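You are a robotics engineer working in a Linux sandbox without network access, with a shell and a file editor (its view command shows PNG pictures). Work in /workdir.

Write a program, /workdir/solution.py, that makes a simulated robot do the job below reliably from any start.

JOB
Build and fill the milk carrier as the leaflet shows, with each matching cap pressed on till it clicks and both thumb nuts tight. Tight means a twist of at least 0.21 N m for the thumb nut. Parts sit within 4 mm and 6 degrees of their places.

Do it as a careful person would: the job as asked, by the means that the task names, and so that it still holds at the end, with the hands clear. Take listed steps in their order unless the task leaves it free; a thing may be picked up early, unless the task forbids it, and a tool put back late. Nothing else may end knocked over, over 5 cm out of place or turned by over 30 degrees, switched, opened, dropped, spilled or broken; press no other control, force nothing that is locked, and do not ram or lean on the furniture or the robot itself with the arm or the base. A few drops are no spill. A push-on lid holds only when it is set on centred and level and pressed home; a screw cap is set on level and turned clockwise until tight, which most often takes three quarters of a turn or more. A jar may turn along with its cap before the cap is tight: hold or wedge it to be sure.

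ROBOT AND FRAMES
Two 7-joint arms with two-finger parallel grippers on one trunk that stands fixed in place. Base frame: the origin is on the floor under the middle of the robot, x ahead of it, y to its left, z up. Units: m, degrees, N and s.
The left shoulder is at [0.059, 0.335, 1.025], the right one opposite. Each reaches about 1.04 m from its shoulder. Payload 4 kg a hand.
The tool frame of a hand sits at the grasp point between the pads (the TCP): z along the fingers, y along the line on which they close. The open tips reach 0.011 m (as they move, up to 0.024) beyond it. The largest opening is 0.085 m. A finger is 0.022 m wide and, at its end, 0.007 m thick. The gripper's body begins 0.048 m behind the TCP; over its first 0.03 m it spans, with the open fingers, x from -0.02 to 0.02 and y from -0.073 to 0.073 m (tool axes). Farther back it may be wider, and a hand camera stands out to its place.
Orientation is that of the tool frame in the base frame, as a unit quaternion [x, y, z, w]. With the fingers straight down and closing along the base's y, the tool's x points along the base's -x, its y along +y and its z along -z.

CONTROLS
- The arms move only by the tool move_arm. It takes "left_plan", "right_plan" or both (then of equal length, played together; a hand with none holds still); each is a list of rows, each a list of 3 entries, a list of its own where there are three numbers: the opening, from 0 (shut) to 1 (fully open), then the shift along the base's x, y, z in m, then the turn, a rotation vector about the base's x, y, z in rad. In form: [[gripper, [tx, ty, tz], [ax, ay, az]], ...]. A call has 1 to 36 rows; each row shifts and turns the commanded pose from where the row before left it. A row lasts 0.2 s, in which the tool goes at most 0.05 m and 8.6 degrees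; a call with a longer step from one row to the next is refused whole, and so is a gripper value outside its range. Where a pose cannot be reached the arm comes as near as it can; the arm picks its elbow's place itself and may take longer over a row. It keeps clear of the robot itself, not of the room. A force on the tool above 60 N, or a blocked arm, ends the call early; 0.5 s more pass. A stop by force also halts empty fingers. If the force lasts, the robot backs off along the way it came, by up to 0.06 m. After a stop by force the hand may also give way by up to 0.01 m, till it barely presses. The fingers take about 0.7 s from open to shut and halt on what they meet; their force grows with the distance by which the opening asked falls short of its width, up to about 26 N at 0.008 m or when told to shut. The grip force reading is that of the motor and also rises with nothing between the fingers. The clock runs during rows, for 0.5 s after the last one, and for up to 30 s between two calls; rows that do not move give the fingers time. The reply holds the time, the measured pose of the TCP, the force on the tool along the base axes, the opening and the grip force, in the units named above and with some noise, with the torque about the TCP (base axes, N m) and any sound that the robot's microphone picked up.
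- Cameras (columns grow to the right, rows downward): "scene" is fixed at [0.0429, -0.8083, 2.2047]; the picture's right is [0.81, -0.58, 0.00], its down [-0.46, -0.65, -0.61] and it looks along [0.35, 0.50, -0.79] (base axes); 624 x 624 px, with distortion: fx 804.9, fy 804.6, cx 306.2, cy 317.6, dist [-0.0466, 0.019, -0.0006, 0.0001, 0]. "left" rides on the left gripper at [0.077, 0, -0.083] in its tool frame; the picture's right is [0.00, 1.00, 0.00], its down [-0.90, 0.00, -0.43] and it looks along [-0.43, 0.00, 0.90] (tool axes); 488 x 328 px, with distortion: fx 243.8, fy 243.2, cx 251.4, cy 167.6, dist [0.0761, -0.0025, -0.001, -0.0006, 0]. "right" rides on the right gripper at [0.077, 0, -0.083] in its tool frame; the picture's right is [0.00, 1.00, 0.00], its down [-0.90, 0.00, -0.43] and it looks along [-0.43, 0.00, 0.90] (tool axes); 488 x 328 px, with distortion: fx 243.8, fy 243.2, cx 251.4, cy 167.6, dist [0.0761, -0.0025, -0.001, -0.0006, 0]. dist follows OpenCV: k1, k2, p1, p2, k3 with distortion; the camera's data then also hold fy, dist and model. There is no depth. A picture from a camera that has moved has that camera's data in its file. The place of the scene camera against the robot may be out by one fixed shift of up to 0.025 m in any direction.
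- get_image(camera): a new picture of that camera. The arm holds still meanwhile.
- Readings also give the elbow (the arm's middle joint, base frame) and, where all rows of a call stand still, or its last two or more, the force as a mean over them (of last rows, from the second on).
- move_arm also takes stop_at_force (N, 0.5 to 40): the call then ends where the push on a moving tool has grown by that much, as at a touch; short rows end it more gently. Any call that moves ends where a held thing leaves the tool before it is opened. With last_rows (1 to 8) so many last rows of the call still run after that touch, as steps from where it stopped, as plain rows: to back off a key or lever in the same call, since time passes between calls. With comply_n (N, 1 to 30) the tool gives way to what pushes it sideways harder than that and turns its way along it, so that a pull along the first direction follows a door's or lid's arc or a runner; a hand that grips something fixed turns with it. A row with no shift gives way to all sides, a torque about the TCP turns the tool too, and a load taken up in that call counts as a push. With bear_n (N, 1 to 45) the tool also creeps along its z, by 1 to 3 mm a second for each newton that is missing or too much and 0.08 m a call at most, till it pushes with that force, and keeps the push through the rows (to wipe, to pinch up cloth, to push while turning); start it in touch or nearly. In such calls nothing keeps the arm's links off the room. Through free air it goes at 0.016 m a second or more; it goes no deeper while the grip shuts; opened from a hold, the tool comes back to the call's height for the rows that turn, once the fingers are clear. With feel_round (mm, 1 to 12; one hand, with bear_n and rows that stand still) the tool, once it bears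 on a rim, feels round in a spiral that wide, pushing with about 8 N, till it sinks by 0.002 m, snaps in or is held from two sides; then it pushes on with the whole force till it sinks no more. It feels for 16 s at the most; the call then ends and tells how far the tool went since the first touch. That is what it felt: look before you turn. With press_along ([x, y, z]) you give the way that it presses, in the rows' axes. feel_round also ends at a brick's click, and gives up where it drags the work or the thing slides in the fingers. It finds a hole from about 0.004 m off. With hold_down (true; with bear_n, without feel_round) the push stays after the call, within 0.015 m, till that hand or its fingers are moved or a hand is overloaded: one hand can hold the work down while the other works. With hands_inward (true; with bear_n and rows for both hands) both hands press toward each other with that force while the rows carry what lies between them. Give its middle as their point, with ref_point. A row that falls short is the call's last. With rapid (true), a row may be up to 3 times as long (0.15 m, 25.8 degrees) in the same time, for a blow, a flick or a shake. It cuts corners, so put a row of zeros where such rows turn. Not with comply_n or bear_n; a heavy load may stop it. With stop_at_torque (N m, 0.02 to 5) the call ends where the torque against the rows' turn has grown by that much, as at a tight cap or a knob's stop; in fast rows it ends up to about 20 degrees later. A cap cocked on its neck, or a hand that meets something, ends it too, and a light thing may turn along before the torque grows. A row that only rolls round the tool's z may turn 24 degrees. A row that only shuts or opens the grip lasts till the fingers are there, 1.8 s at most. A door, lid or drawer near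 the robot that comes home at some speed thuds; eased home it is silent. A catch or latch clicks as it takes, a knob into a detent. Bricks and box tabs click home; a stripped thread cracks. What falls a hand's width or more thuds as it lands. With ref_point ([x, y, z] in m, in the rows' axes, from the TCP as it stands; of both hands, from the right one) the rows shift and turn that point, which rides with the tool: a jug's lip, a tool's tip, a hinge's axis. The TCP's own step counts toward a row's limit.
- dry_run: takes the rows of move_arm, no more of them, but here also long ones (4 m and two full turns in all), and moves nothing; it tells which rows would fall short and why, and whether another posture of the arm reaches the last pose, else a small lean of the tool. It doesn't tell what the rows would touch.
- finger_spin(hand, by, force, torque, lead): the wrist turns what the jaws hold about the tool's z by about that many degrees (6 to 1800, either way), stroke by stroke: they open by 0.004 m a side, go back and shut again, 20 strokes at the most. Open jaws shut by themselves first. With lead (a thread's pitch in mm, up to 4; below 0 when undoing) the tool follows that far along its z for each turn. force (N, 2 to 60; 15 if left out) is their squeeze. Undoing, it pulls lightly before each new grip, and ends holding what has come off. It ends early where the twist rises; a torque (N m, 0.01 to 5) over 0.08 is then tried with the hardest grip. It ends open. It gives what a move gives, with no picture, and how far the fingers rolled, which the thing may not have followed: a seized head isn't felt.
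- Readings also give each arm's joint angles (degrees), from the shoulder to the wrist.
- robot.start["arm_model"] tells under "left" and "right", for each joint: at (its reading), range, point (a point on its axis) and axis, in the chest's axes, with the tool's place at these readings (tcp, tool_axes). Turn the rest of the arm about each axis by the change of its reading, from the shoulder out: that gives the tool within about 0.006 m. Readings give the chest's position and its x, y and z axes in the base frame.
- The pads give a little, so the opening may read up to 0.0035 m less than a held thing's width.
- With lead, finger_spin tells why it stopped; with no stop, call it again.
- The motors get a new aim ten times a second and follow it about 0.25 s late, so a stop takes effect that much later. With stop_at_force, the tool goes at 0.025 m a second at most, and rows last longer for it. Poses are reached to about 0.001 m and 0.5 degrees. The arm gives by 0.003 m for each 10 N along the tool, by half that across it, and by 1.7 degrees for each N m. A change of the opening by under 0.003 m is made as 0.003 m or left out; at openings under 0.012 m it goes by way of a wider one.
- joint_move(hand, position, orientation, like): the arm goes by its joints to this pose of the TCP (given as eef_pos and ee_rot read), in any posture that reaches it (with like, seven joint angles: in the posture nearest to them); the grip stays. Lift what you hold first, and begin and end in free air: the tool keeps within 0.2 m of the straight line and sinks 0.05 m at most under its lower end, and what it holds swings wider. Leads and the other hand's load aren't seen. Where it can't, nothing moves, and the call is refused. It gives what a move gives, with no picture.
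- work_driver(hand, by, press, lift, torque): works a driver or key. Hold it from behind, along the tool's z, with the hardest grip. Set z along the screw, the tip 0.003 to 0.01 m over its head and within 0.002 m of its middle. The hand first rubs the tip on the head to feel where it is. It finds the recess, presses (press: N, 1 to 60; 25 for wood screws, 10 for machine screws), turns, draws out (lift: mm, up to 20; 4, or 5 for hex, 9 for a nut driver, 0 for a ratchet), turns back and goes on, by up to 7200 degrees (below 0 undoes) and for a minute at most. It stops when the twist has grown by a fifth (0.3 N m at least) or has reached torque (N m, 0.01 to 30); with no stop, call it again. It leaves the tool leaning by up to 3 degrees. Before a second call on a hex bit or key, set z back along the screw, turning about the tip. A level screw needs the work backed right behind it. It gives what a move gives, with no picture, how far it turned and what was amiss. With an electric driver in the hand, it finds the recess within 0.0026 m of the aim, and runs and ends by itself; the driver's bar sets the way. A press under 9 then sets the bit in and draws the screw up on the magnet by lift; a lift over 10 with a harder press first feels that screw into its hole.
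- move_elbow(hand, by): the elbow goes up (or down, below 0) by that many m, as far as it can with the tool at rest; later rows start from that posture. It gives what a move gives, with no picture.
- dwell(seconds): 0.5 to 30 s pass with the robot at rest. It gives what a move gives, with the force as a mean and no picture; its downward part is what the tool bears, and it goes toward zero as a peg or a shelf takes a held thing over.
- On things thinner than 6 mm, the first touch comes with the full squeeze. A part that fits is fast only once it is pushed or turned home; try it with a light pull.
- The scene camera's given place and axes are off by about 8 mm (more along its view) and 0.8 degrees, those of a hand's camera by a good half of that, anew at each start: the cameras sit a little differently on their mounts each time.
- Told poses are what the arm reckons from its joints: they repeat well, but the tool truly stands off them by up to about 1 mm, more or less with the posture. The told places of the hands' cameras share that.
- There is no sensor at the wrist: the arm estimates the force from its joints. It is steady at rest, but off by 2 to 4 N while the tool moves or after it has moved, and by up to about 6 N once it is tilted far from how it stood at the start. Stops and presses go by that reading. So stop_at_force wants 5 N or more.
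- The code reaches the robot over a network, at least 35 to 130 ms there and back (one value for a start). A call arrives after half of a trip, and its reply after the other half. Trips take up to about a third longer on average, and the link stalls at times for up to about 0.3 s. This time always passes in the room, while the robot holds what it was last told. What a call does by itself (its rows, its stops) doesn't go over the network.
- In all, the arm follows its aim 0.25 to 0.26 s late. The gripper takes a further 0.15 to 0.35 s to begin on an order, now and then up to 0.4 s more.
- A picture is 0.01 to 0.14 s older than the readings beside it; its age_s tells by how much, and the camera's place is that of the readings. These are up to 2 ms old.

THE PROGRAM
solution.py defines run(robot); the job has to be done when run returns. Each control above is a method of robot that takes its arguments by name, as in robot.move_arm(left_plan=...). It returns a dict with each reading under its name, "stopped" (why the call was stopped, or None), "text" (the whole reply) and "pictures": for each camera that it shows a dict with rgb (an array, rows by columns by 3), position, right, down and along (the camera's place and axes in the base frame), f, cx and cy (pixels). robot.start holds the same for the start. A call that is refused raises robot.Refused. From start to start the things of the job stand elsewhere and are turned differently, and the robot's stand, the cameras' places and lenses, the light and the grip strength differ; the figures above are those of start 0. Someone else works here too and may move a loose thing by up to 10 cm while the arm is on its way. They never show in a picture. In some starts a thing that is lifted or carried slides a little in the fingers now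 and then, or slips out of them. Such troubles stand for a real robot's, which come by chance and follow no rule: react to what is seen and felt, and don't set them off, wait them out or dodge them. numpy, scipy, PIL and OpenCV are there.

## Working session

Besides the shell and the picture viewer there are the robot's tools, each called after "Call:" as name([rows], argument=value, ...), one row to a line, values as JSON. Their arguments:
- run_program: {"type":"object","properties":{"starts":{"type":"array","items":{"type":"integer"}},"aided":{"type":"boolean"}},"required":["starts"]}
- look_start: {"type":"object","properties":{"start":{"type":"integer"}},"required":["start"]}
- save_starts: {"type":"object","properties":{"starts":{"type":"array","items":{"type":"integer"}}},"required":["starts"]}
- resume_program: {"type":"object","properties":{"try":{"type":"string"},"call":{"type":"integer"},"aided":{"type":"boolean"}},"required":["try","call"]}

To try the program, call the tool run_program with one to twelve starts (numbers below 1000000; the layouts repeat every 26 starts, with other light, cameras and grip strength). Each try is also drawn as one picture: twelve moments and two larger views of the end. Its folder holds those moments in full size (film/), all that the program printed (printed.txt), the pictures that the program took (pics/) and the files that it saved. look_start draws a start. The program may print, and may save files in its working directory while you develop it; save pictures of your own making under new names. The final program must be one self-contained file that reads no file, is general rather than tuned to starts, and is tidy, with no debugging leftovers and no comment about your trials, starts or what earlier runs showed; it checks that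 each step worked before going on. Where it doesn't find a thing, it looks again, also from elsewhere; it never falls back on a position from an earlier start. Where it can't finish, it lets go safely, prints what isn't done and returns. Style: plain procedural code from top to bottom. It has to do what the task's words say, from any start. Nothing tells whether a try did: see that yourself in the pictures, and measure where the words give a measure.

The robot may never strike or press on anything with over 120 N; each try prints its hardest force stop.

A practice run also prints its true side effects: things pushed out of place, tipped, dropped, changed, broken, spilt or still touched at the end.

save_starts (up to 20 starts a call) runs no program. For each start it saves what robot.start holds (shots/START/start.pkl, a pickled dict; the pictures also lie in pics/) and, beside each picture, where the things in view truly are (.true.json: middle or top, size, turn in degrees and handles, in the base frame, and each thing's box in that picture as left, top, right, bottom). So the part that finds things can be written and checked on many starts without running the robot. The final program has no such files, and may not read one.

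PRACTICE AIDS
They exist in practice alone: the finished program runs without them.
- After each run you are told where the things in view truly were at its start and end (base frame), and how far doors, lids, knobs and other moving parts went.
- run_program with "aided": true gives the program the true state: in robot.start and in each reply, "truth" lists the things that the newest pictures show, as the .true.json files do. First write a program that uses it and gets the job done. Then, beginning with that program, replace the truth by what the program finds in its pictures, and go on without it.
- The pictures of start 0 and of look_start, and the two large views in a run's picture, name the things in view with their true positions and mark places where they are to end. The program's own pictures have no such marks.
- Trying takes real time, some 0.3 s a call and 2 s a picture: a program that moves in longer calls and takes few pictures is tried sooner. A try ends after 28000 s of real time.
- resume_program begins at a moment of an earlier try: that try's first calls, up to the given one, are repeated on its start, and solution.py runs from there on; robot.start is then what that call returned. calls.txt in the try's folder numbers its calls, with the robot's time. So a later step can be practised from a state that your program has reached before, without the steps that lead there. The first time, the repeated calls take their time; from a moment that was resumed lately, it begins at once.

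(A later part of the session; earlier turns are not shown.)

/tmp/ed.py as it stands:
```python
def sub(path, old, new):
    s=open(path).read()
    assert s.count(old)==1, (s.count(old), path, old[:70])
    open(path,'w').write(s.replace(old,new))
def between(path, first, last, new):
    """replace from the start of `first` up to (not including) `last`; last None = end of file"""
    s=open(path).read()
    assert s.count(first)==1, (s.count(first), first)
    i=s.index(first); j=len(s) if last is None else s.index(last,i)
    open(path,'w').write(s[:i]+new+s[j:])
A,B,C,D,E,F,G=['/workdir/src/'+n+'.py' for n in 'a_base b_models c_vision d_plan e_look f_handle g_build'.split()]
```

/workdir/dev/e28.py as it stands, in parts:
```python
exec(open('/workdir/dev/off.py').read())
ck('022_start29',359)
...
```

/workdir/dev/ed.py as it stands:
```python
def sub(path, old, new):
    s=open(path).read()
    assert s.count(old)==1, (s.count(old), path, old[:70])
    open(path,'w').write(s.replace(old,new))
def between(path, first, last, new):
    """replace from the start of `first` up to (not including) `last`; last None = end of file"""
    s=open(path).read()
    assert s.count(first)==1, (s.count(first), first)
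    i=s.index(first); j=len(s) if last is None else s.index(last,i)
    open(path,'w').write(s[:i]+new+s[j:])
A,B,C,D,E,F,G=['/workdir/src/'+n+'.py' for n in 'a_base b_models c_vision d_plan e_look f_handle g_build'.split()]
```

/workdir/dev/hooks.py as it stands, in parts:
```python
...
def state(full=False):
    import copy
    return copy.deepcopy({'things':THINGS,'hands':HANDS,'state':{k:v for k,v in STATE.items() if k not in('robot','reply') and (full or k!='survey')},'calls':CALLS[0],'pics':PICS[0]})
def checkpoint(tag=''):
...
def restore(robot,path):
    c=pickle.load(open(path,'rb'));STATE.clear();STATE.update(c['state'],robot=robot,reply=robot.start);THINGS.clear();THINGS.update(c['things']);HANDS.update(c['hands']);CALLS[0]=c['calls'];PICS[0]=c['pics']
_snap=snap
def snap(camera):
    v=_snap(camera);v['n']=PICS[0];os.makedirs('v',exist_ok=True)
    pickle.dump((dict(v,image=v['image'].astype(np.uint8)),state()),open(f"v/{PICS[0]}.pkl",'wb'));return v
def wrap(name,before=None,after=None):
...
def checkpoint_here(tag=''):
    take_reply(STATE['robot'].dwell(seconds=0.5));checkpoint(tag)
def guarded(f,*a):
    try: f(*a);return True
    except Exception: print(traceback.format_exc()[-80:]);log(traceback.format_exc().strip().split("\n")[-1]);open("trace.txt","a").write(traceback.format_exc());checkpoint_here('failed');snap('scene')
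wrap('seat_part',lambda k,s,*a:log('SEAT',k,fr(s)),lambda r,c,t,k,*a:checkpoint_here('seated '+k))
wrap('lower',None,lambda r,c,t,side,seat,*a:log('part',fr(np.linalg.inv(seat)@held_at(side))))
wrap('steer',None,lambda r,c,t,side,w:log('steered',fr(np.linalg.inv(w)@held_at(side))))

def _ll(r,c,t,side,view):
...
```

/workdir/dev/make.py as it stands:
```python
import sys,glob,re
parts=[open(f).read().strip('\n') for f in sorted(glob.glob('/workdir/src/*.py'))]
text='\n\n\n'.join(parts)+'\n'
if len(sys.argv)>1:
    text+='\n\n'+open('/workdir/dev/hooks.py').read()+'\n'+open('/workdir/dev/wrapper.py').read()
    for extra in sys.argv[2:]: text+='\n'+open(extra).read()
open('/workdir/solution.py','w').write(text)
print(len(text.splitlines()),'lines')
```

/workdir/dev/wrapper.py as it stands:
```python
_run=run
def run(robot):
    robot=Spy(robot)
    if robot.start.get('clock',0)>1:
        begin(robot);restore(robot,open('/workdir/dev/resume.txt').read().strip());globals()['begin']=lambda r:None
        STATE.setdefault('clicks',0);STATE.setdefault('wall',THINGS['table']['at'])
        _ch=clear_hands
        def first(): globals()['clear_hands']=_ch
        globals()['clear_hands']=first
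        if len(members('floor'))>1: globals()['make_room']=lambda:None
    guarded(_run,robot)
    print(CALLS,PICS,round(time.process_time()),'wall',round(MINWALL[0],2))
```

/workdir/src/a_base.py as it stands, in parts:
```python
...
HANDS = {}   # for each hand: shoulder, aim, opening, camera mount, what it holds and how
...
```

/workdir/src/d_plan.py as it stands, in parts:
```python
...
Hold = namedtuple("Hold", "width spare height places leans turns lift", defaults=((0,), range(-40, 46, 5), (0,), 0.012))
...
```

Call:
run_program(starts=[52,53,54,55,56,57,58,59])

```text
start 52: the program crashed; ended at 103 s after 53 calls; force stops 0; side effects: none; picture: runs/023_start52/film.png
truly, at the start (base frame, m): carrier floor middle [0.697, 0.019, 0.844], turned -92.0 degrees; end board middle [0.756, 0.425, 0.835], turned -91.0 degrees; side board middle [0.753, 0.334, 0.78], turned -1.0 degrees; short divider middle [0.751, 0.228, 0.775], turned -91.0 degrees; freezer block middle [0.607, -0.35, 0.792], turned 117.0 degrees; end board middle [0.754, 0.377, 0.835], turned -91.0 degrees; side board middle [0.752, 0.3, 0.78], turned -1.0 degrees; short divider middle [0.75, 0.196, 0.775], turned -91.0 degrees; freezer block middle [0.765, -0.275, 0.792], turned -89.0 degrees; long divider middle [0.751, 0.264, 0.775], turned -1.0 degrees; handle bar middle [0.826, 0.037, 0.748], turned -89.0 degrees; plain milk bottle middle [0.693, -0.352, 0.81], turned 51.0 degrees; cacao milk bottle middle [0.706, -0.207, 0.81], turned 111.0 degrees; cacao milk bottle middle [0.617, -0.241, 0.81], turned 54.0 degrees; plain milk bottle middle [0.804, -0.158, 0.81], turned -90.0 degrees; thumb nut middle [0.549, -0.106, 0.748], turned -88.0 degrees
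truly, at the end (base frame, m): carrier floor middle [0.697, 0.019, 0.844], turned -92.0 degrees; end board middle [0.756, 0.425, 0.835], turned -91.0 degrees; side board middle [0.753, 0.334, 0.78], turned -1.0 degrees; short divider middle [0.751, 0.228, 0.775], turned -91.0 degrees; freezer block middle [0.607, -0.35, 0.792], turned 117.0 degrees; end board middle [0.754, 0.377, 0.835], turned -91.0 degrees; side board middle [0.752, 0.3, 0.78], turned -1.0 degrees; short divider middle [0.75, 0.196, 0.775], turned -91.0 degrees; freezer block middle [0.765, -0.275, 0.792], turned -89.0 degrees; long divider middle [0.751, 0.264, 0.775], turned -1.0 degrees; handle bar middle [0.826, 0.037, 0.748], turned -89.0 degrees; plain milk bottle middle [0.693, -0.352, 0.81], turned 51.0 degrees; cacao milk bottle middle [0.706, -0.207, 0.81], turned 111.0 degrees; cacao milk bottle middle [0.617, -0.241, 0.81], turned 54.0 degrees; plain milk bottle middle [0.804, -0.158, 0.81], turned -90.0 degrees; thumb nut middle [0.549, -0.106, 0.748], turned -88.0 degrees
ion.py", line 1958, in guarded
    try: f(*a);return True
         ~^^^^
  File "solution.py", line 1869, in run
    make_room()
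    ~~~~~~~~~^^
  File "solution.py", line 1929, in g
    r=f(*a,**k)
  File "solution.py", line 1616, in make_room
    set_aside(name, goal, swept)
    ~~~~~~~~~^^^^^^^^^^^^^^^^^^^
  File "solution.py", line 1929, in g
    r=f(*a,**k)
  File "solution.py", line 1460, in set_aside
    if chosen and take(name, chosen):
                  ~~~~^^^^^^^^^^^^^^
  File "solution.py", line 1929, in g
    r=f(*a,**k)
  File "solution.py", line 1343, in take
    if not close_in(name, side, grip):
           ~~~~~~~~^^^^^^^^^^^^^^^^^^
  File "solution.py", line 1311, in close_in
    if refresh([snap(side)]):
                ~~~~^^^^^^
  File "solution.py", line 1923, in snap
    pickle.dump((dict(v,image=v['image'].astype(np.uint8)),state()),open(f"v/{PICS[0]}.pkl",'wb'));return v
    ~~~~~~~~~~~^^^^^^^^^^^^^^^^^^^^^^^^^^^^^^^^^^^^^^^^^^^^^^^^^^^^^^^^^^^^^^^^^^^^^^^^^^^^^^^^^^^
_pickle.PicklingError: Can't pickle <class '<run_path>.Hold'>: import of module '<run_path>' failed

During handling of the above exception, another exception occurred:

Traceback (most recent call last):
  File "solution.py", line 1995, in run
    guarded(_run,robot)
    ~~~~~~~^^^^^^^^^^^^
  File "solution.py", line 1959, in guarded
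    except Exception: print(traceback.format_exc()[-80:]);log(traceback.format_exc().strip().split("\n")[-1]);open("trace.txt","a").write(traceback.format_exc());checkpoint_here('failed');snap('scene')
                                                                                                                                                                  ~~~~~~~~~~~~~~~^^^^^^^^^^
  File "solution.py", line 1956, in checkpoint_here
    take_reply(STATE['robot'].dwell(seconds=0.5));checkpoint(tag)
                                                  ~~~~~~~~~~^^^^^
  File "solution.py", line 1917, in checkpoint
    os.makedirs('ck',exist_ok=True);pickle.dump(state(True),open(f'ck/{CALLS[0]}.pkl','wb'));log('CHECKPOINT',CALLS[0],tag)
                                    ~~~~~~~~~~~^^^^^^^^^^^^^^^^^^^^^^^^^^^^^^^^^^^^^^^^^^^^^
_pickle.PicklingError: Can't pickle <class '<run_path>.Hold'>: import of module '<run_path>' failed

start 53: the program crashed; ended at 101 s after 55 calls; force stops 0; side effects: none; picture: runs/023_start53/film.png
truly, at the start (base frame, m): carrier floor middle [0.714, -0.01, 0.844], turned -94.0 degrees; end board middle [0.765, 0.395, 0.835], turned -95.0 degrees; side board middle [0.757, 0.304, 0.78], turned -5.0 degrees; short divider middle [0.749, 0.198, 0.775], turned -95.0 degrees; freezer block middle [0.537, 0.012, 0.792], turned -137.0 degrees; end board middle [0.761, 0.347, 0.835], turned -95.0 degrees; side board middle [0.755, 0.27, 0.78], turned -5.0 degrees; short divider middle [0.746, 0.167, 0.775], turned -95.0 degrees; freezer block middle [0.756, -0.21, 0.792], turned 126.0 degrees; long divider middle [0.752, 0.234, 0.775], turned -5.0 degrees; handle bar middle [0.861, -0.057, 0.748], turned -92.0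 degrees; plain milk bottle middle [0.632, -0.219, 0.81], turned -82.0 degrees; cacao milk bottle middle [0.566, -0.312, 0.81], turned 36.0 degrees; cacao milk bottle middle [0.806, -0.325, 0.81], turned -79.0 degrees; plain milk bottle middle [0.644, -0.402, 0.81], turned -4.0 degrees; thumb nut middle [0.569, 0.09, 0.748], turned -23.0 degrees
truly, at the end (base frame, m): carrier floor middle [0.714, -0.01, 0.844], turned -94.0 degrees; end board middle [0.765, 0.395, 0.835], turned -95.0 degrees; side board middle [0.757, 0.304, 0.78], turned -5.0 degrees; short divider middle [0.749, 0.198, 0.775], turned -95.0 degrees; freezer block middle [0.537, 0.012, 0.792], turned -137.0 degrees; end board middle [0.761, 0.347, 0.835], turned -95.0 degrees; side board middle [0.755, 0.27, 0.78], turned -5.0 degrees; short divider middle [0.746, 0.167, 0.775], turned -95.0 degrees; freezer block middle [0.756, -0.21, 0.792], turned 126.0 degrees; long divider middle [0.752, 0.234, 0.775], turned -5.0 degrees; handle bar middle [0.861, -0.057, 0.748], turned -92.0 degrees; plain milk bottle middle [0.632, -0.219, 0.81], turned -82.0 degrees; cacao milk bottle middle [0.566, -0.312, 0.81], turned 36.0 degrees; cacao milk bottle middle [0.806, -0.325, 0.81], turned -79.0 degrees; plain milk bottle middle [0.644, -0.402, 0.81], turned -4.0 degrees; thumb nut middle [0.569, 0.09, 0.748], turned -23.0 degrees
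ion.py", line 1958, in guarded
    try: f(*a);return True
         ~^^^^
  File "solution.py", line 1869, in run
    make_room()
    ~~~~~~~~~^^
  File "solution.py", line 1929, in g
    r=f(*a,**k)
  File "solution.py", line 1616, in make_room
    set_aside(name, goal, swept)
    ~~~~~~~~~^^^^^^^^^^^^^^^^^^^
  File "solution.py", line 1929, in g
    r=f(*a,**k)
  File "solution.py", line 1460, in set_aside
    if chosen and take(name, chosen):
                  ~~~~^^^^^^^^^^^^^^
  File "solution.py", line 1929, in g
    r=f(*a,**k)
  File "solution.py", line 1343, in take
    if not close_in(name, side, grip):
           ~~~~~~~~^^^^^^^^^^^^^^^^^^
  File "solution.py", line 1311, in close_in
    if refresh([snap(side)]):
                ~~~~^^^^^^
  File "solution.py", line 1923, in snap
    pickle.dump((dict(v,image=v['image'].astype(np.uint8)),state()),open(f"v/{PICS[0]}.pkl",'wb'));return v
    ~~~~~~~~~~~^^^^^^^^^^^^^^^^^^^^^^^^^^^^^^^^^^^^^^^^^^^^^^^^^^^^^^^^^^^^^^^^^^^^^^^^^^^^^^^^^^^
_pickle.PicklingError: Can't pickle <class '<run_path>.Hold'>: import of module '<run_path>' failed

During handling of the above exception, another exception occurred:

Traceback (most recent call last):
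  File "solution.py", line 1995, in run
    guarded(_run,robot)
    ~~~~~~~^^^^^^^^^^^^
  File "solution.py", line 1959, in guarded
    except Exception: print(traceback.format_exc()[-80:]);log(traceback.format_exc().strip().split("\n")[-1]);open("trace.txt","a").write(traceback.format_exc());checkpoint_here('failed');snap('scene')
                                                                                                                                                                  ~~~~~~~~~~~~~~~^^^^^^^^^^
  File "solution.py", line 1956, in checkpoint_here
    take_reply(STATE['robot'].dwell(seconds=0.5));checkpoint(tag)
                                                  ~~~~~~~~~~^^^^^
  File "solution.py", line 1917, in checkpoint
    os.makedirs('ck',exist_ok=True);pickle.dump(state(True),open(f'ck/{CALLS[0]}.pkl','wb'));log('CHECKPOINT',CALLS[0],tag)
                                    ~~~~~~~~~~~^^^^^^^^^^^^^^^^^^^^^^^^^^^^^^^^^^^^^^^^^^^^^
_pickle.PicklingError: Can't pickle <class '<run_path>.Hold'>: import of module '<run_path>' failed

start 54: the program crashed; ended at 106 s after 57 calls; force stops 0; side effects: none; picture: runs/023_start54/film.png
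truly, at the start (base frame, m): carrier floor middle [0.709, -0.08, 0.844], turned -89.0 degrees; end board middle [0.696, 0.335, 0.835], turned -88.0 degrees; side board middle [0.699, 0.244, 0.78], turned 2.0 degrees; short divider middle [0.703, 0.139, 0.775], turned -88.0 degrees; freezer block middle [0.574, -0.255, 0.792], turned 35.0 degrees; end board middle [0.698, 0.287, 0.835], turned -88.0 degrees; side board middle [0.701, 0.21, 0.78], turned 2.0 degrees; short divider middle [0.704, 0.107, 0.775], turned -88.0 degrees; freezer block middle [0.683, -0.357, 0.792], turned 18.0 degrees; long divider middle [0.702, 0.175, 0.775], turned 2.0 degrees; handle bar middle [0.882, -0.102, 0.748], turned -93.0 degrees; plain milk bottle middle [0.77, -0.306, 0.81], turned -171.0 degrees; cacao milk bottle middle [0.675, -0.448, 0.81], turned 50.0 degrees; cacao milk bottle middle [0.574, -0.391, 0.81], turned -102.0 degrees; plain milk bottle middle [0.559, -0.495, 0.81], turned 145.0 degrees; thumb nut middle [0.503, -0.208, 0.748], turned 30.0 degrees
truly, at the end (base frame, m): carrier floor middle [0.709, -0.08, 0.844], turned -89.0 degrees; end board middle [0.696, 0.335, 0.835], turned -88.0 degrees; side board middle [0.699, 0.244, 0.78], turned 2.0 degrees; short divider middle [0.703, 0.139, 0.775], turned -88.0 degrees; freezer block middle [0.574, -0.255, 0.792], turned 35.0 degrees; end board middle [0.698, 0.287, 0.835], turned -88.0 degrees; side board middle [0.701, 0.21, 0.78], turned 2.0 degrees; short divider middle [0.704, 0.107, 0.775], turned -88.0 degrees; freezer block middle [0.683, -0.357, 0.792], turned 18.0 degrees; long divider middle [0.702, 0.175, 0.775], turned 2.0 degrees; handle bar middle [0.882, -0.102, 0.748], turned -93.0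 degrees; plain milk bottle middle [0.77, -0.306, 0.81], turned -171.0 degrees; cacao milk bottle middle [0.675, -0.448, 0.81], turned 50.0 degrees; cacao milk bottle middle [0.574, -0.391, 0.81], turned -102.0 degrees; plain milk bottle middle [0.559, -0.495, 0.81], turned 145.0 degrees; thumb nut middle [0.503, -0.208, 0.748], turned 30.0 degrees
ion.py", line 1958, in guarded
    try: f(*a);return True
         ~^^^^
  File "solution.py", line 1869, in run
    make_room()
    ~~~~~~~~~^^
  File "solution.py", line 1929, in g
    r=f(*a,**k)
  File "solution.py", line 1616, in make_room
    set_aside(name, goal, swept)
    ~~~~~~~~~^^^^^^^^^^^^^^^^^^^
  File "solution.py", line 1929, in g
    r=f(*a,**k)
  File "solution.py", line 1460, in set_aside
    if chosen and take(name, chosen):
                  ~~~~^^^^^^^^^^^^^^
  File "solution.py", line 1929, in g
    r=f(*a,**k)
  File "solution.py", line 1343, in take
    if not close_in(name, side, grip):
           ~~~~~~~~^^^^^^^^^^^^^^^^^^
  File "solution.py", line 1311, in close_in
    if refresh([snap(side)]):
                ~~~~^^^^^^
  File "solution.py", line 1923, in snap
    pickle.dump((dict(v,image=v['image'].astype(np.uint8)),state()),open(f"v/{PICS[0]}.pkl",'wb'));return v
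    ~~~~~~~~~~~^^^^^^^^^^^^^^^^^^^^^^^^^^^^^^^^^^^^^^^^^^^^^^^^^^^^^^^^^^^^^^^^^^^^^^^^^^^^^^^^^^^
_pickle.PicklingError: Can't pickle <class '<run_path>.Hold'>: import of module '<run_path>' failed

During handling of the above exception, another exception occurred:

Traceback (most recent call last):
  File "solution.py", line 1995, in run
    guarded(_run,robot)
    ~~~~~~~^^^^^^^^^^^^
  File "solution.py", line 1959, in guarded
    except Exception: print(traceback.format_exc()[-80:]);log(traceback.format_exc().strip().split("\n")[-1]);open("trace.txt","a").write(traceback.format_exc());checkpoint_here('failed');snap('scene')
                                                                                                                                                                  ~~~~~~~~~~~~~~~^^^^^^^^^^
  File "solution.py", line 1956, in checkpoint_here
    take_reply(STATE['robot'].dwell(seconds=0.5));checkpoint(tag)
                                                  ~~~~~~~~~~^^^^^
  File "solution.py", line 1917, in checkpoint
    os.makedirs('ck',exist_ok=True);pickle.dump(state(True),open(f'ck/{CALLS[0]}.pkl','wb'));log('CHECKPOINT',CALLS[0],tag)
                                    ~~~~~~~~~~~^^^^^^^^^^^^^^^^^^^^^^^^^^^^^^^^^^^^^^^^^^^^^
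_pickle.PicklingError: Can't pickle <class '<run_path>.Hold'>: import of module '<run_path>' failed

start 55: the program crashed; ended at 106 s after 55 calls; force stops 0; side effects: none; picture: runs/023_start55/film.png
truly, at the start (base frame, m): carrier floor middle [0.718, -0.091, 0.844], turned -86.0 degrees; end board middle [0.705, 0.334, 0.835], turned -102.0 degrees; side board middle [0.687, 0.245, 0.78], turned -12.0 degrees; short divider middle [0.665, 0.141, 0.775], turned -102.0 degrees; freezer block middle [0.68, -0.438, 0.792], turned 2.0 degrees; end board middle [0.695, 0.287, 0.835], turned -102.0 degrees; side board middle [0.68, 0.211, 0.78], turned -12.0 degrees; short divider middle [0.659, 0.109, 0.775], turned -102.0 degrees; freezer block middle [0.517, -0.092, 0.792], turned -112.0 degrees; long divider middle [0.672, 0.176, 0.775], turned -12.0 degrees; handle bar middle [0.854, -0.037, 0.748], turned -97.0 degrees; plain milk bottle middle [0.627, -0.284, 0.81], turned 5.0 degrees; cacao milk bottle middle [0.77, -0.39, 0.81], turned -37.0 degrees; cacao milk bottle middle [0.582, -0.395, 0.81], turned 68.0 degrees; plain milk bottle middle [0.522, -0.486, 0.81], turned -41.0 degrees; thumb nut middle [0.582, -0.119, 0.748], turned 149.0 degrees
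truly, at the end (base frame, m): carrier floor middle [0.718, -0.091, 0.844], turned -86.0 degrees; end board middle [0.705, 0.334, 0.835], turned -102.0 degrees; side board middle [0.687, 0.245, 0.78], turned -12.0 degrees; short divider middle [0.665, 0.141, 0.775], turned -102.0 degrees; freezer block middle [0.68, -0.438, 0.792], turned 2.0 degrees; end board middle [0.695, 0.287, 0.835], turned -102.0 degrees; side board middle [0.68, 0.211, 0.78], turned -12.0 degrees; short divider middle [0.659, 0.109, 0.775], turned -102.0 degrees; freezer block middle [0.517, -0.092, 0.792], turned -112.0 degrees; long divider middle [0.672, 0.176, 0.775], turned -12.0 degrees; handle bar middle [0.854, -0.037, 0.748], turned -97.0 degrees; plain milk bottle middle [0.627, -0.284, 0.81], turned 5.0 degrees; cacao milk bottle middle [0.77, -0.39, 0.81], turned -37.0 degrees; cacao milk bottle middle [0.582, -0.395, 0.81], turned 68.0 degrees; plain milk bottle middle [0.522, -0.486, 0.81], turned -41.0 degrees; thumb nut middle [0.582, -0.119, 0.748], turned 149.0 degrees
ion.py", line 1958, in guarded
    try: f(*a);return True
         ~^^^^
  File "solution.py", line 1869, in run
    make_room()
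    ~~~~~~~~~^^
  File "solution.py", line 1929, in g
    r=f(*a,**k)
  File "solution.py", line 1616, in make_room
    set_aside(name, goal, swept)
    ~~~~~~~~~^^^^^^^^^^^^^^^^^^^
  File "solution.py", line 1929, in g
    r=f(*a,**k)
  File "solution.py", line 1460, in set_aside
    if chosen and take(name, chosen):
                  ~~~~^^^^^^^^^^^^^^
  File "solution.py", line 1929, in g
    r=f(*a,**k)
  File "solution.py", line 1343, in take
    if not close_in(name, side, grip):
           ~~~~~~~~^^^^^^^^^^^^^^^^^^
  File "solution.py", line 1311, in close_in
    if refresh([snap(side)]):
                ~~~~^^^^^^
  File "solution.py", line 1923, in snap
    pickle.dump((dict(v,image=v['image'].astype(np.uint8)),state()),open(f"v/{PICS[0]}.pkl",'wb'));return v
    ~~~~~~~~~~~^^^^^^^^^^^^^^^^^^^^^^^^^^^^^^^^^^^^^^^^^^^^^^^^^^^^^^^^^^^^^^^^^^^^^^^^^^^^^^^^^^^
_pickle.PicklingError: Can't pickle <class '<run_path>.Hold'>: import of module '<run_path>' failed

During handling of the above exception, another exception occurred:

Traceback (most recent call last):
  File "solution.py", line 1995, in run
    guarded(_run,robot)
    ~~~~~~~^^^^^^^^^^^^
  File "solution.py", line 1959, in guarded
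    except Exception: print(traceback.format_exc()[-80:]);log(traceback.format_exc().strip().split("\n")[-1]);open("trace.txt","a").write(traceback.format_exc());checkpoint_here('failed');snap('scene')
                                                                                                                                                                  ~~~~~~~~~~~~~~~^^^^^^^^^^
  File "solution.py", line 1956, in checkpoint_here
    take_reply(STATE['robot'].dwell(seconds=0.5));checkpoint(tag)
                                                  ~~~~~~~~~~^^^^^
  File "solution.py", line 1917, in checkpoint
    os.makedirs('ck',exist_ok=True);pickle.dump(state(True),open(f'ck/{CALLS[0]}.pkl','wb'));log('CHECKPOINT',CALLS[0],tag)
                                    ~~~~~~~~~~~^^^^^^^^^^^^^^^^^^^^^^^^^^^^^^^^^^^^^^^^^^^^^
_pickle.PicklingError: Can't pickle <class '<run_path>.Hold'>: import of module '<run_path>' failed

start 56: the program crashed; ended at 107 s after 56 calls; force stops 0; side effects: none; picture: runs/023_start56/film.png
truly, at the start (base frame, m): carrier floor middle [0.703, -0.03, 0.844], turned -90.0 degrees; end board middle [0.712, 0.362, 0.835], turned -90.0 degrees; side board middle [0.712, 0.271, 0.78], turned 0.0 degrees; short divider middle [0.712, 0.165, 0.775], turned -90.0 degrees; freezer block middle [0.876, -0.352, 0.792], turned 8.0 degrees; end board middle [0.712, 0.314, 0.835], turned -90.0 degrees; side board middle [0.712, 0.237, 0.78], turned 0.0 degrees; short divider middle [0.712, 0.133, 0.775], turned -90.0 degrees; freezer block middle [0.548, -0.04, 0.792], turned 99.0 degrees; long divider middle [0.712, 0.201, 0.775], turned 0.0 degrees; handle bar middle [0.848, -0.032, 0.748], turned -85.0 degrees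; plain milk bottle middle [0.71, -0.242, 0.81], turned 12.0 degrees; cacao milk bottle middle [0.532, -0.351, 0.81], turned -94.0 degrees; cacao milk bottle middle [0.735, -0.329, 0.81], turned 101.0 degrees; plain milk bottle middle [0.857, -0.214, 0.81], turned -87.0 degrees; thumb nut middle [0.621, -0.232, 0.748], turned -72.0 degrees
truly, at the end (base frame, m): carrier floor middle [0.703, -0.03, 0.844], turned -90.0 degrees; end board middle [0.712, 0.362, 0.835], turned -90.0 degrees; side board middle [0.712, 0.271, 0.78], turned 0.0 degrees; short divider middle [0.712, 0.165, 0.775], turned -90.0 degrees; freezer block middle [0.876, -0.352, 0.792], turned 8.0 degrees; end board middle [0.712, 0.314, 0.835], turned -90.0 degrees; side board middle [0.712, 0.237, 0.78], turned 0.0 degrees; short divider middle [0.712, 0.133, 0.775], turned -90.0 degrees; freezer block middle [0.548, -0.04, 0.792], turned 99.0 degrees; long divider middle [0.712, 0.201, 0.775], turned 0.0 degrees; handle bar middle [0.848, -0.032, 0.748], turned -85.0 degrees; plain milk bottle middle [0.71, -0.242, 0.81], turned 12.0 degrees; cacao milk bottle middle [0.532, -0.351, 0.81], turned -94.0 degrees; cacao milk bottle middle [0.735, -0.329, 0.81], turned 101.0 degrees; plain milk bottle middle [0.857, -0.214, 0.81], turned -87.0 degrees; thumb nut middle [0.621, -0.232, 0.748], turned -72.0 degrees
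ion.py", line 1958, in guarded
    try: f(*a);return True
         ~^^^^
  File "solution.py", line 1869, in run
    make_room()
    ~~~~~~~~~^^
  File "solution.py", line 1929, in g
    r=f(*a,**k)
  File "solution.py", line 1616, in make_room
    set_aside(name, goal, swept)
    ~~~~~~~~~^^^^^^^^^^^^^^^^^^^
  File "solution.py", line 1929, in g
    r=f(*a,**k)
  File "solution.py", line 1460, in set_aside
    if chosen and take(name, chosen):
                  ~~~~^^^^^^^^^^^^^^
  File "solution.py", line 1929, in g
    r=f(*a,**k)
  File "solution.py", line 1343, in take
    if not close_in(name, side, grip):
           ~~~~~~~~^^^^^^^^^^^^^^^^^^
  File "solution.py", line 1311, in close_in
    if refresh([snap(side)]):
                ~~~~^^^^^^
  File "solution.py", line 1923, in snap
    pickle.dump((dict(v,image=v['image'].astype(np.uint8)),state()),open(f"v/{PICS[0]}.pkl",'wb'));return v
    ~~~~~~~~~~~^^^^^^^^^^^^^^^^^^^^^^^^^^^^^^^^^^^^^^^^^^^^^^^^^^^^^^^^^^^^^^^^^^^^^^^^^^^^^^^^^^^
_pickle.PicklingError: Can't pickle <class '<run_path>.Hold'>: import of module '<run_path>' failed

During handling of the above exception, another exception occurred:

Traceback (most recent call last):
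  File "solution.py", line 1995, in run
    guarded(_run,robot)
    ~~~~~~~^^^^^^^^^^^^
  File "solution.py", line 1959, in guarded
    except Exception: print(traceback.format_exc()[-80:]);log(traceback.format_exc().strip().split("\n")[-1]);open("trace.txt","a").write(traceback.format_exc());checkpoint_here('failed');snap('scene')
                                                                                                                                                                  ~~~~~~~~~~~~~~~^^^^^^^^^^
  File "solution.py", line 1956, in checkpoint_here
    take_reply(STATE['robot'].dwell(seconds=0.5));checkpoint(tag)
                                                  ~~~~~~~~~~^^^^^
  File "solution.py", line 1917, in checkpoint
    os.makedirs('ck',exist_ok=True);pickle.dump(state(True),open(f'ck/{CALLS[0]}.pkl','wb'));log('CHECKPOINT',CALLS[0],tag)
                                    ~~~~~~~~~~~^^^^^^^^^^^^^^^^^^^^^^^^^^^^^^^^^^^^^^^^^^^^^
_pickle.PicklingError: Can't pickle <class '<run_path>.Hold'>: import of module '<run_path>' failed

start 57: the program crashed; ended at 104 s after 51 calls; force stops 0; side effects: none; picture: runs/023_start57/film.png
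truly, at the start (base frame, m): carrier floor middle [0.697, 0.038, 0.844], turned -95.0 degrees; end board middle [0.75, 0.464, 0.835], turned -89.0 degrees; side board middle [0.752, 0.373, 0.78], turned 1.0 degrees; short divider middle [0.754, 0.267, 0.775], turned -89.0 degrees; freezer block middle [0.547, -0.142, 0.792], turned -133.0 degrees; end board middle [0.751, 0.416, 0.835], turned -89.0 degrees; side board middle [0.753, 0.339, 0.78], turned 1.0 degrees; short divider middle [0.755, 0.235, 0.775], turned -89.0 degrees; freezer block middle [0.793, -0.359, 0.792], turned 179.0 degrees; long divider middle [0.753, 0.303, 0.775], turned 1.0 degrees; handle bar middle [0.863, -0.011, 0.748], turned -90.0 degrees; plain milk bottle middle [0.564, -0.256, 0.81], turned 41.0 degrees; cacao milk bottle middle [0.68, -0.274, 0.81], turned 78.0 degrees; cacao milk bottle middle [0.887, -0.249, 0.81], turned -128.0 degrees; plain milk bottle middle [0.581, -0.344, 0.81], turned -75.0 degrees; thumb nut middle [0.707, -0.173, 0.748], turned -141.0 degrees
truly, at the end (base frame, m): carrier floor middle [0.697, 0.038, 0.844], turned -95.0 degrees; end board middle [0.75, 0.464, 0.835], turned -89.0 degrees; side board middle [0.752, 0.373, 0.78], turned 1.0 degrees; short divider middle [0.754, 0.267, 0.775], turned -89.0 degrees; freezer block middle [0.547, -0.142, 0.792], turned -133.0 degrees; end board middle [0.751, 0.416, 0.835], turned -89.0 degrees; side board middle [0.753, 0.339, 0.78], turned 1.0 degrees; short divider middle [0.755, 0.235, 0.775], turned -89.0 degrees; freezer block middle [0.793, -0.359, 0.792], turned 179.0 degrees; long divider middle [0.753, 0.303, 0.775], turned 1.0 degrees; handle bar middle [0.863, -0.011, 0.748], turned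 -90.0 degrees; plain milk bottle middle [0.564, -0.256, 0.81], turned 41.0 degrees; cacao milk bottle middle [0.68, -0.274, 0.81], turned 78.0 degrees; cacao milk bottle middle [0.887, -0.249, 0.81], turned -128.0 degrees; plain milk bottle middle [0.581, -0.344, 0.81], turned -75.0 degrees; thumb nut middle [0.707, -0.173, 0.748], turned -141.0 degrees
ion.py", line 1958, in guarded
    try: f(*a);return True
         ~^^^^
  File "solution.py", line 1869, in run
    make_room()
    ~~~~~~~~~^^
  File "solution.py", line 1929, in g
    r=f(*a,**k)
  File "solution.py", line 1616, in make_room
    set_aside(name, goal, swept)
    ~~~~~~~~~^^^^^^^^^^^^^^^^^^^
  File "solution.py", line 1929, in g
    r=f(*a,**k)
  File "solution.py", line 1460, in set_aside
    if chosen and take(name, chosen):
                  ~~~~^^^^^^^^^^^^^^
  File "solution.py", line 1929, in g
    r=f(*a,**k)
  File "solution.py", line 1343, in take
    if not close_in(name, side, grip):
           ~~~~~~~~^^^^^^^^^^^^^^^^^^
  File "solution.py", line 1311, in close_in
    if refresh([snap(side)]):
                ~~~~^^^^^^
  File "solution.py", line 1923, in snap
    pickle.dump((dict(v,image=v['image'].astype(np.uint8)),state()),open(f"v/{PICS[0]}.pkl",'wb'));return v
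    ~~~~~~~~~~~^^^^^^^^^^^^^^^^^^^^^^^^^^^^^^^^^^^^^^^^^^^^^^^^^^^^^^^^^^^^^^^^^^^^^^^^^^^^^^^^^^^
_pickle.PicklingError: Can't pickle <class '<run_path>.Hold'>: import of module '<run_path>' failed

During handling of the above exception, another exception occurred:

Traceback (most recent call last):
  File "solution.py", line 1995, in run
    guarded(_run,robot)
    ~~~~~~~^^^^^^^^^^^^
  File "solution.py", line 1959, in guarded
    except Exception: print(traceback.format_exc()[-80:]);log(traceback.format_exc().strip().split("\n")[-1]);open("trace.txt","a").write(traceback.format_exc());checkpoint_here('failed');snap('scene')
                                                                                                                                                                  ~~~~~~~~~~~~~~~^^^^^^^^^^
  File "solution.py", line 1956, in checkpoint_here
    take_reply(STATE['robot'].dwell(seconds=0.5));checkpoint(tag)
                                                  ~~~~~~~~~~^^^^^
  File "solution.py", line 1917, in checkpoint
    os.makedirs('ck',exist_ok=True);pickle.dump(state(True),open(f'ck/{CALLS[0]}.pkl','wb'));log('CHECKPOINT',CALLS[0],tag)
                                    ~~~~~~~~~~~^^^^^^^^^^^^^^^^^^^^^^^^^^^^^^^^^^^^^^^^^^^^^
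_pickle.PicklingError: Can't pickle <class '<run_path>.Hold'>: import of module '<run_path>' failed

start 58: the program crashed; ended at 100 s after 48 calls; force stops 0; side effects: none; picture: runs/023_start58/film.png
truly, at the start (base frame, m): carrier floor middle [0.703, -0.03, 0.844], turned -90.0 degrees; end board middle [0.686, 0.374, 0.835], turned -89.0 degrees; side board middle [0.687, 0.283, 0.78], turned 1.0 degrees; short divider middle [0.688, 0.177, 0.775], turned -89.0 degrees; freezer block middle [0.542, -0.19, 0.792], turned -37.0 degrees; end board middle [0.686, 0.326, 0.835], turned -89.0 degrees; side board middle [0.687, 0.249, 0.78], turned 1.0 degrees; short divider middle [0.688, 0.145, 0.775], turned -89.0 degrees; freezer block middle [0.764, -0.349, 0.792], turned -78.0 degrees; long divider middle [0.687, 0.213, 0.775], turned 1.0 degrees; handle bar middle [0.831, 0.114, 0.748], turned 95.0 degrees; plain milk bottle middle [0.815, -0.23, 0.81], turned -100.0 degrees; cacao milk bottle middle [0.675, -0.321, 0.81], turned -55.0 degrees; cacao milk bottle middle [0.686, -0.215, 0.81], turned -167.0 degrees; plain milk bottle middle [0.578, -0.359, 0.81], turned -159.0 degrees; thumb nut middle [0.552, -0.047, 0.748], turned 66.0 degrees
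truly, at the end (base frame, m): carrier floor middle [0.703, -0.03, 0.844], turned -90.0 degrees; end board middle [0.686, 0.374, 0.835], turned -89.0 degrees; side board middle [0.687, 0.283, 0.78], turned 1.0 degrees; short divider middle [0.688, 0.177, 0.775], turned -89.0 degrees; freezer block middle [0.542, -0.19, 0.792], turned -37.0 degrees; end board middle [0.686, 0.326, 0.835], turned -89.0 degrees; side board middle [0.687, 0.249, 0.78], turned 1.0 degrees; short divider middle [0.688, 0.145, 0.775], turned -89.0 degrees; freezer block middle [0.764, -0.349, 0.792], turned -78.0 degrees; long divider middle [0.687, 0.213, 0.775], turned 1.0 degrees; handle bar middle [0.831, 0.114, 0.748], turned 95.0 degrees; plain milk bottle middle [0.815, -0.23, 0.81], turned -100.0 degrees; cacao milk bottle middle [0.675, -0.321, 0.81], turned -55.0 degrees; cacao milk bottle middle [0.686, -0.215, 0.81], turned -167.0 degrees; plain milk bottle middle [0.578, -0.359, 0.81], turned -159.0 degrees; thumb nut middle [0.552, -0.047, 0.748], turned 66.0 degrees
ion.py", line 1958, in guarded
    try: f(*a);return True
         ~^^^^
  File "solution.py", line 1869, in run
    make_room()
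    ~~~~~~~~~^^
  File "solution.py", line 1929, in g
    r=f(*a,**k)
  File "solution.py", line 1616, in make_room
    set_aside(name, goal, swept)
    ~~~~~~~~~^^^^^^^^^^^^^^^^^^^
  File "solution.py", line 1929, in g
    r=f(*a,**k)
  File "solution.py", line 1460, in set_aside
    if chosen and take(name, chosen):
                  ~~~~^^^^^^^^^^^^^^
  File "solution.py", line 1929, in g
    r=f(*a,**k)
  File "solution.py", line 1343, in take
    if not close_in(name, side, grip):
           ~~~~~~~~^^^^^^^^^^^^^^^^^^
  File "solution.py", line 1311, in close_in
    if refresh([snap(side)]):
                ~~~~^^^^^^
  File "solution.py", line 1923, in snap
    pickle.dump((dict(v,image=v['image'].astype(np.uint8)),state()),open(f"v/{PICS[0]}.pkl",'wb'));return v
    ~~~~~~~~~~~^^^^^^^^^^^^^^^^^^^^^^^^^^^^^^^^^^^^^^^^^^^^^^^^^^^^^^^^^^^^^^^^^^^^^^^^^^^^^^^^^^^
_pickle.PicklingError: Can't pickle <class '<run_path>.Hold'>: import of module '<run_path>' failed

During handling of the above exception, another exception occurred:

Traceback (most recent call last):
  File "solution.py", line 1995, in run
    guarded(_run,robot)
    ~~~~~~~^^^^^^^^^^^^
  File "solution.py", line 1959, in guarded
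    except Exception: print(traceback.format_exc()[-80:]);log(traceback.format_exc().strip().split("\n")[-1]);open("trace.txt","a").write(traceback.format_exc());checkpoint_here('failed');snap('scene')
                                                                                                                                                                  ~~~~~~~~~~~~~~~^^^^^^^^^^
  File "solution.py", line 1956, in checkpoint_here
    take_reply(STATE['robot'].dwell(seconds=0.5));checkpoint(tag)
                                                  ~~~~~~~~~~^^^^^
  File "solution.py", line 1917, in checkpoint
    os.makedirs('ck',exist_ok=True);pickle.dump(state(True),open(f'ck/{CALLS[0]}.pkl','wb'));log('CHECKPOINT',CALLS[0],tag)
                                    ~~~~~~~~~~~^^^^^^^^^^^^^^^^^^^^^^^^^^^^^^^^^^^^^^^^^^^^^
_pickle.PicklingError: Can't pickle <class '<run_path>.Hold'>: import of module '<run_path>' failed

start 59: the program crashed; ended at 105 s after 58 calls; force stops 0; side effects: none; picture: runs/023_start59/film.png
truly, at the start (base frame, m): carrier floor middle [0.709, -0.079, 0.844], turned -91.0 degrees; end board middle [0.758, 0.352, 0.835], turned -99.0 degrees; side board middle [0.743, 0.262, 0.78], turned -9.0 degrees; short divider middle [0.726, 0.158, 0.775], turned -99.0 degrees; freezer block middle [0.516, -0.104, 0.792], turned -176.0 degrees; end board middle [0.751, 0.305, 0.835], turned -99.0 degrees; side board middle [0.738, 0.229, 0.78], turned -9.0 degrees; short divider middle [0.721, 0.126, 0.775], turned -99.0 degrees; freezer block middle [0.532, -0.268, 0.792], turned -137.0 degrees; long divider middle [0.732, 0.193, 0.775], turned -9.0 degrees; handle bar middle [0.852, -0.108, 0.748], turned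 -84.0 degrees; plain milk bottle middle [0.699, -0.263, 0.81], turned -59.0 degrees; cacao milk bottle middle [0.605, -0.426, 0.81], turned 115.0 degrees; cacao milk bottle middle [0.612, -0.279, 0.81], turned -7.0 degrees; plain milk bottle middle [0.839, -0.285, 0.81], turned 86.0 degrees; thumb nut middle [0.577, -0.04, 0.748], turned -168.0 degrees
truly, at the end (base frame, m): carrier floor middle [0.709, -0.079, 0.844], turned -91.0 degrees; end board middle [0.758, 0.352, 0.835], turned -99.0 degrees; side board middle [0.743, 0.262, 0.78], turned -9.0 degrees; short divider middle [0.726, 0.158, 0.775], turned -99.0 degrees; freezer block middle [0.516, -0.104, 0.792], turned -176.0 degrees; end board middle [0.751, 0.305, 0.835], turned -99.0 degrees; side board middle [0.738, 0.229, 0.78], turned -9.0 degrees; short divider middle [0.721, 0.126, 0.775], turned -99.0 degrees; freezer block middle [0.532, -0.268, 0.792], turned -137.0 degrees; long divider middle [0.732, 0.193, 0.775], turned -9.0 degrees; handle bar middle [0.852, -0.108, 0.748], turned -84.0 degrees; plain milk bottle middle [0.699, -0.263, 0.81], turned -59.0 degrees; cacao milk bottle middle [0.605, -0.426, 0.81], turned 115.0 degrees; cacao milk bottle middle [0.612, -0.279, 0.81], turned -7.0 degrees; plain milk bottle middle [0.839, -0.285, 0.81], turned 86.0 degrees; thumb nut middle [0.577, -0.04, 0.748], turned -168.0 degrees
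ion.py", line 1958, in guarded
    try: f(*a);return True
         ~^^^^
  File "solution.py", line 1869, in run
    make_room()
    ~~~~~~~~~^^
  File "solution.py", line 1929, in g
    r=f(*a,**k)
  File "solution.py", line 1616, in make_room
    set_aside(name, goal, swept)
    ~~~~~~~~~^^^^^^^^^^^^^^^^^^^
  File "solution.py", line 1929, in g
    r=f(*a,**k)
  File "solution.py", line 1460, in set_aside
    if chosen and take(name, chosen):
                  ~~~~^^^^^^^^^^^^^^
  File "solution.py", line 1929, in g
    r=f(*a,**k)
  File "solution.py", line 1343, in take
    if not close_in(name, side, grip):
           ~~~~~~~~^^^^^^^^^^^^^^^^^^
  File "solution.py", line 1311, in close_in
    if refresh([snap(side)]):
                ~~~~^^^^^^
  File "solution.py", line 1923, in snap
    pickle.dump((dict(v,image=v['image'].astype(np.uint8)),state()),open(f"v/{PICS[0]}.pkl",'wb'));return v
    ~~~~~~~~~~~^^^^^^^^^^^^^^^^^^^^^^^^^^^^^^^^^^^^^^^^^^^^^^^^^^^^^^^^^^^^^^^^^^^^^^^^^^^^^^^^^^^
_pickle.PicklingError: Can't pickle <class '<run_path>.Hold'>: import of module '<run_path>' failed

During handling of the above exception, another exception occurred:

Traceback (most recent call last):
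  File "solution.py", line 1995, in run
    guarded(_run,robot)
    ~~~~~~~^^^^^^^^^^^^
  File "solution.py", line 1959, in guarded
    except Exception: print(traceback.format_exc()[-80:]);log(traceback.format_exc().strip().split("\n")[-1]);open("trace.txt","a").write(traceback.format_exc());checkpoint_here('failed');snap('scene')
                                                                                                                                                                  ~~~~~~~~~~~~~~~^^^^^^^^^^
  File "solution.py", line 1956, in checkpoint_here
    take_reply(STATE['robot'].dwell(seconds=0.5));checkpoint(tag)
                                                  ~~~~~~~~~~^^^^^
  File "solution.py", line 1917, in checkpoint
    os.makedirs('ck',exist_ok=True);pickle.dump(state(True),open(f'ck/{CALLS[0]}.pkl','wb'));log('CHECKPOINT',CALLS[0],tag)
                                    ~~~~~~~~~~~^^^^^^^^^^^^^^^^^^^^^^^^^^^^^^^^^^^^^^^^^^^^^
_pickle.PicklingError: Can't pickle <class '<run_path>.Hold'>: import of module '<run_path>' failed
```

```bash
cd /workdir; python3 - <<'E'
exec(open('/workdir/dev/ed.py').read())
p='/workdir/dev/hooks.py'
sub(p,"'hands':HANDS,","'hands':{s:dict(h,hold=h['hold'] and tuple(h['hold'])) for s,h in HANDS.items()},")
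sub(p,"HANDS.update(c['hands']);CALLS","HANDS.update({s:dict(h,hold=h.get('hold') and Hold(*h['hold'])) for s,h in c['hands'].items()});CALLS")
between(p,"def guarded(","wrap('seat_part'","""def guarded(f,*a):
    try: f(*a);return True
    except Exception:
        print('CRASH',traceback.format_exc()[-80:]);open("trace.txt","a").write(traceback.format_exc())
        try: checkpoint_here('failed');snap('scene')
        except Exception: pass
""")
sub('/workdir/dev/off.py',"HANDS.update(c['hands'])","HANDS.update({s:dict(h,hold=h.get('hold') and Hold(*h['hold'])) for s,h in c['hands'].items()})")
E
rm -rf runs/023_*/{ck,v}; python3 dev/make.py dev; cat /tmp/sc1.txt | cut -c1-300
```

```text
1999 lines
0 ok 55s A:cap4 A:nut2 F rake |
1 ok 30s A:block1 A:cap4 A:nut2 F rake |
2 ok 32s A:nut1 A:nut2 F rake |
3 ok 32s A:block2 A:cap1 A:nut2 F rake |
4 ok 28s A:block1 A:nut1 F rake | A:block2 across
5 ok 33s A:block2 A:cap1 A:cap3 F rake | A:block1 across
6 TROUBLE 38s A:block1 across A:cap1 A:cap3 A:nut1 F rake | <the bar could not be seated @cap 4 ['<module>', 'build', 'seat_part']>
```

Call:
run_program(starts=[60])

```text
start 60: the program ran to its end; ended at 1196 s after 466 calls; force stops 0; side effects: none; picture: runs/024_start60/film.png
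truly, at the start (base frame, m): carrier floor middle [0.405, -0.589, 0.844], turned -135.0 degrees; end board middle [0.706, -0.318, 0.835], turned -137.0 degrees; side board middle [0.639, -0.38, 0.78], turned -47.0 degrees; short divider middle [0.561, -0.451, 0.775], turned -137.0 degrees; freezer block middle [0.111, -0.663, 0.792], turned -4.0 degrees; end board middle [0.671, -0.351, 0.835], turned -137.0 degrees; side board middle [0.614, -0.403, 0.78], turned -47.0 degrees; short divider middle [0.537, -0.473, 0.775], turned -137.0 degrees; freezer block middle [0.193, -0.558, 0.792], turned 149.0 degrees; long divider middle [0.587, -0.427, 0.775], turned -47.0 degrees; handle bar middle [0.426, -0.784, 0.748], turned 44.0 degrees; plain milk bottle middle [0.072, -0.873, 0.81], turned -10.0 degrees; cacao milk bottle middle [0.038, -0.745, 0.81], turned -135.0 degrees; cacao milk bottle middle [0.27, -0.758, 0.81], turned -137.0 degrees; plain milk bottle middle [0.272, -0.932, 0.81], turned 118.0 degrees; thumb nut middle [0.358, -0.413, 0.748], turned -123.0 degrees
truly, at the end (base frame, m): carrier floor middle [0.405, -0.589, 0.844], turned -135.0 degrees; end board middle [0.467, -0.527, 0.833], turned 45.0 degrees; side board middle [0.356, -0.541, 0.792], turned 45.0 degrees; short divider middle [0.393, -0.602, 0.787], turned -135.0 degrees; freezer block middle [0.43, -0.615, 0.809], turned 45.0 degrees; end board middle [0.343, -0.652, 0.833], turned -135.0 degrees; side board middle [0.454, -0.638, 0.792], turned 45.0 degrees; freezer block middle [0.38, -0.565, 0.809], turned -135.0 degrees; long divider middle [0.405, -0.59, 0.787], turned 45.0 degrees; handle bar middle [0.404, -0.59, 0.924], turned 45.0 degrees; plain milk bottle middle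 [0.394, -0.652, 0.827], turned 95.0 degrees; cacao milk bottle middle [0.466, -0.579, 0.827], turned -148.0 degrees; cacao milk bottle middle [0.344, -0.601, 0.827], turned 177.0 degrees; plain milk bottle middle [0.415, -0.529, 0.827], turned -152.0 degrees; thumb nut middle [0.482, -0.513, 0.94], turned 135.0 degrees; thumb nut middle [0.329, -0.666, 0.94], turned -131.0 degrees
FA nut 2 424
[466] [103] 74 wall 0.15
```

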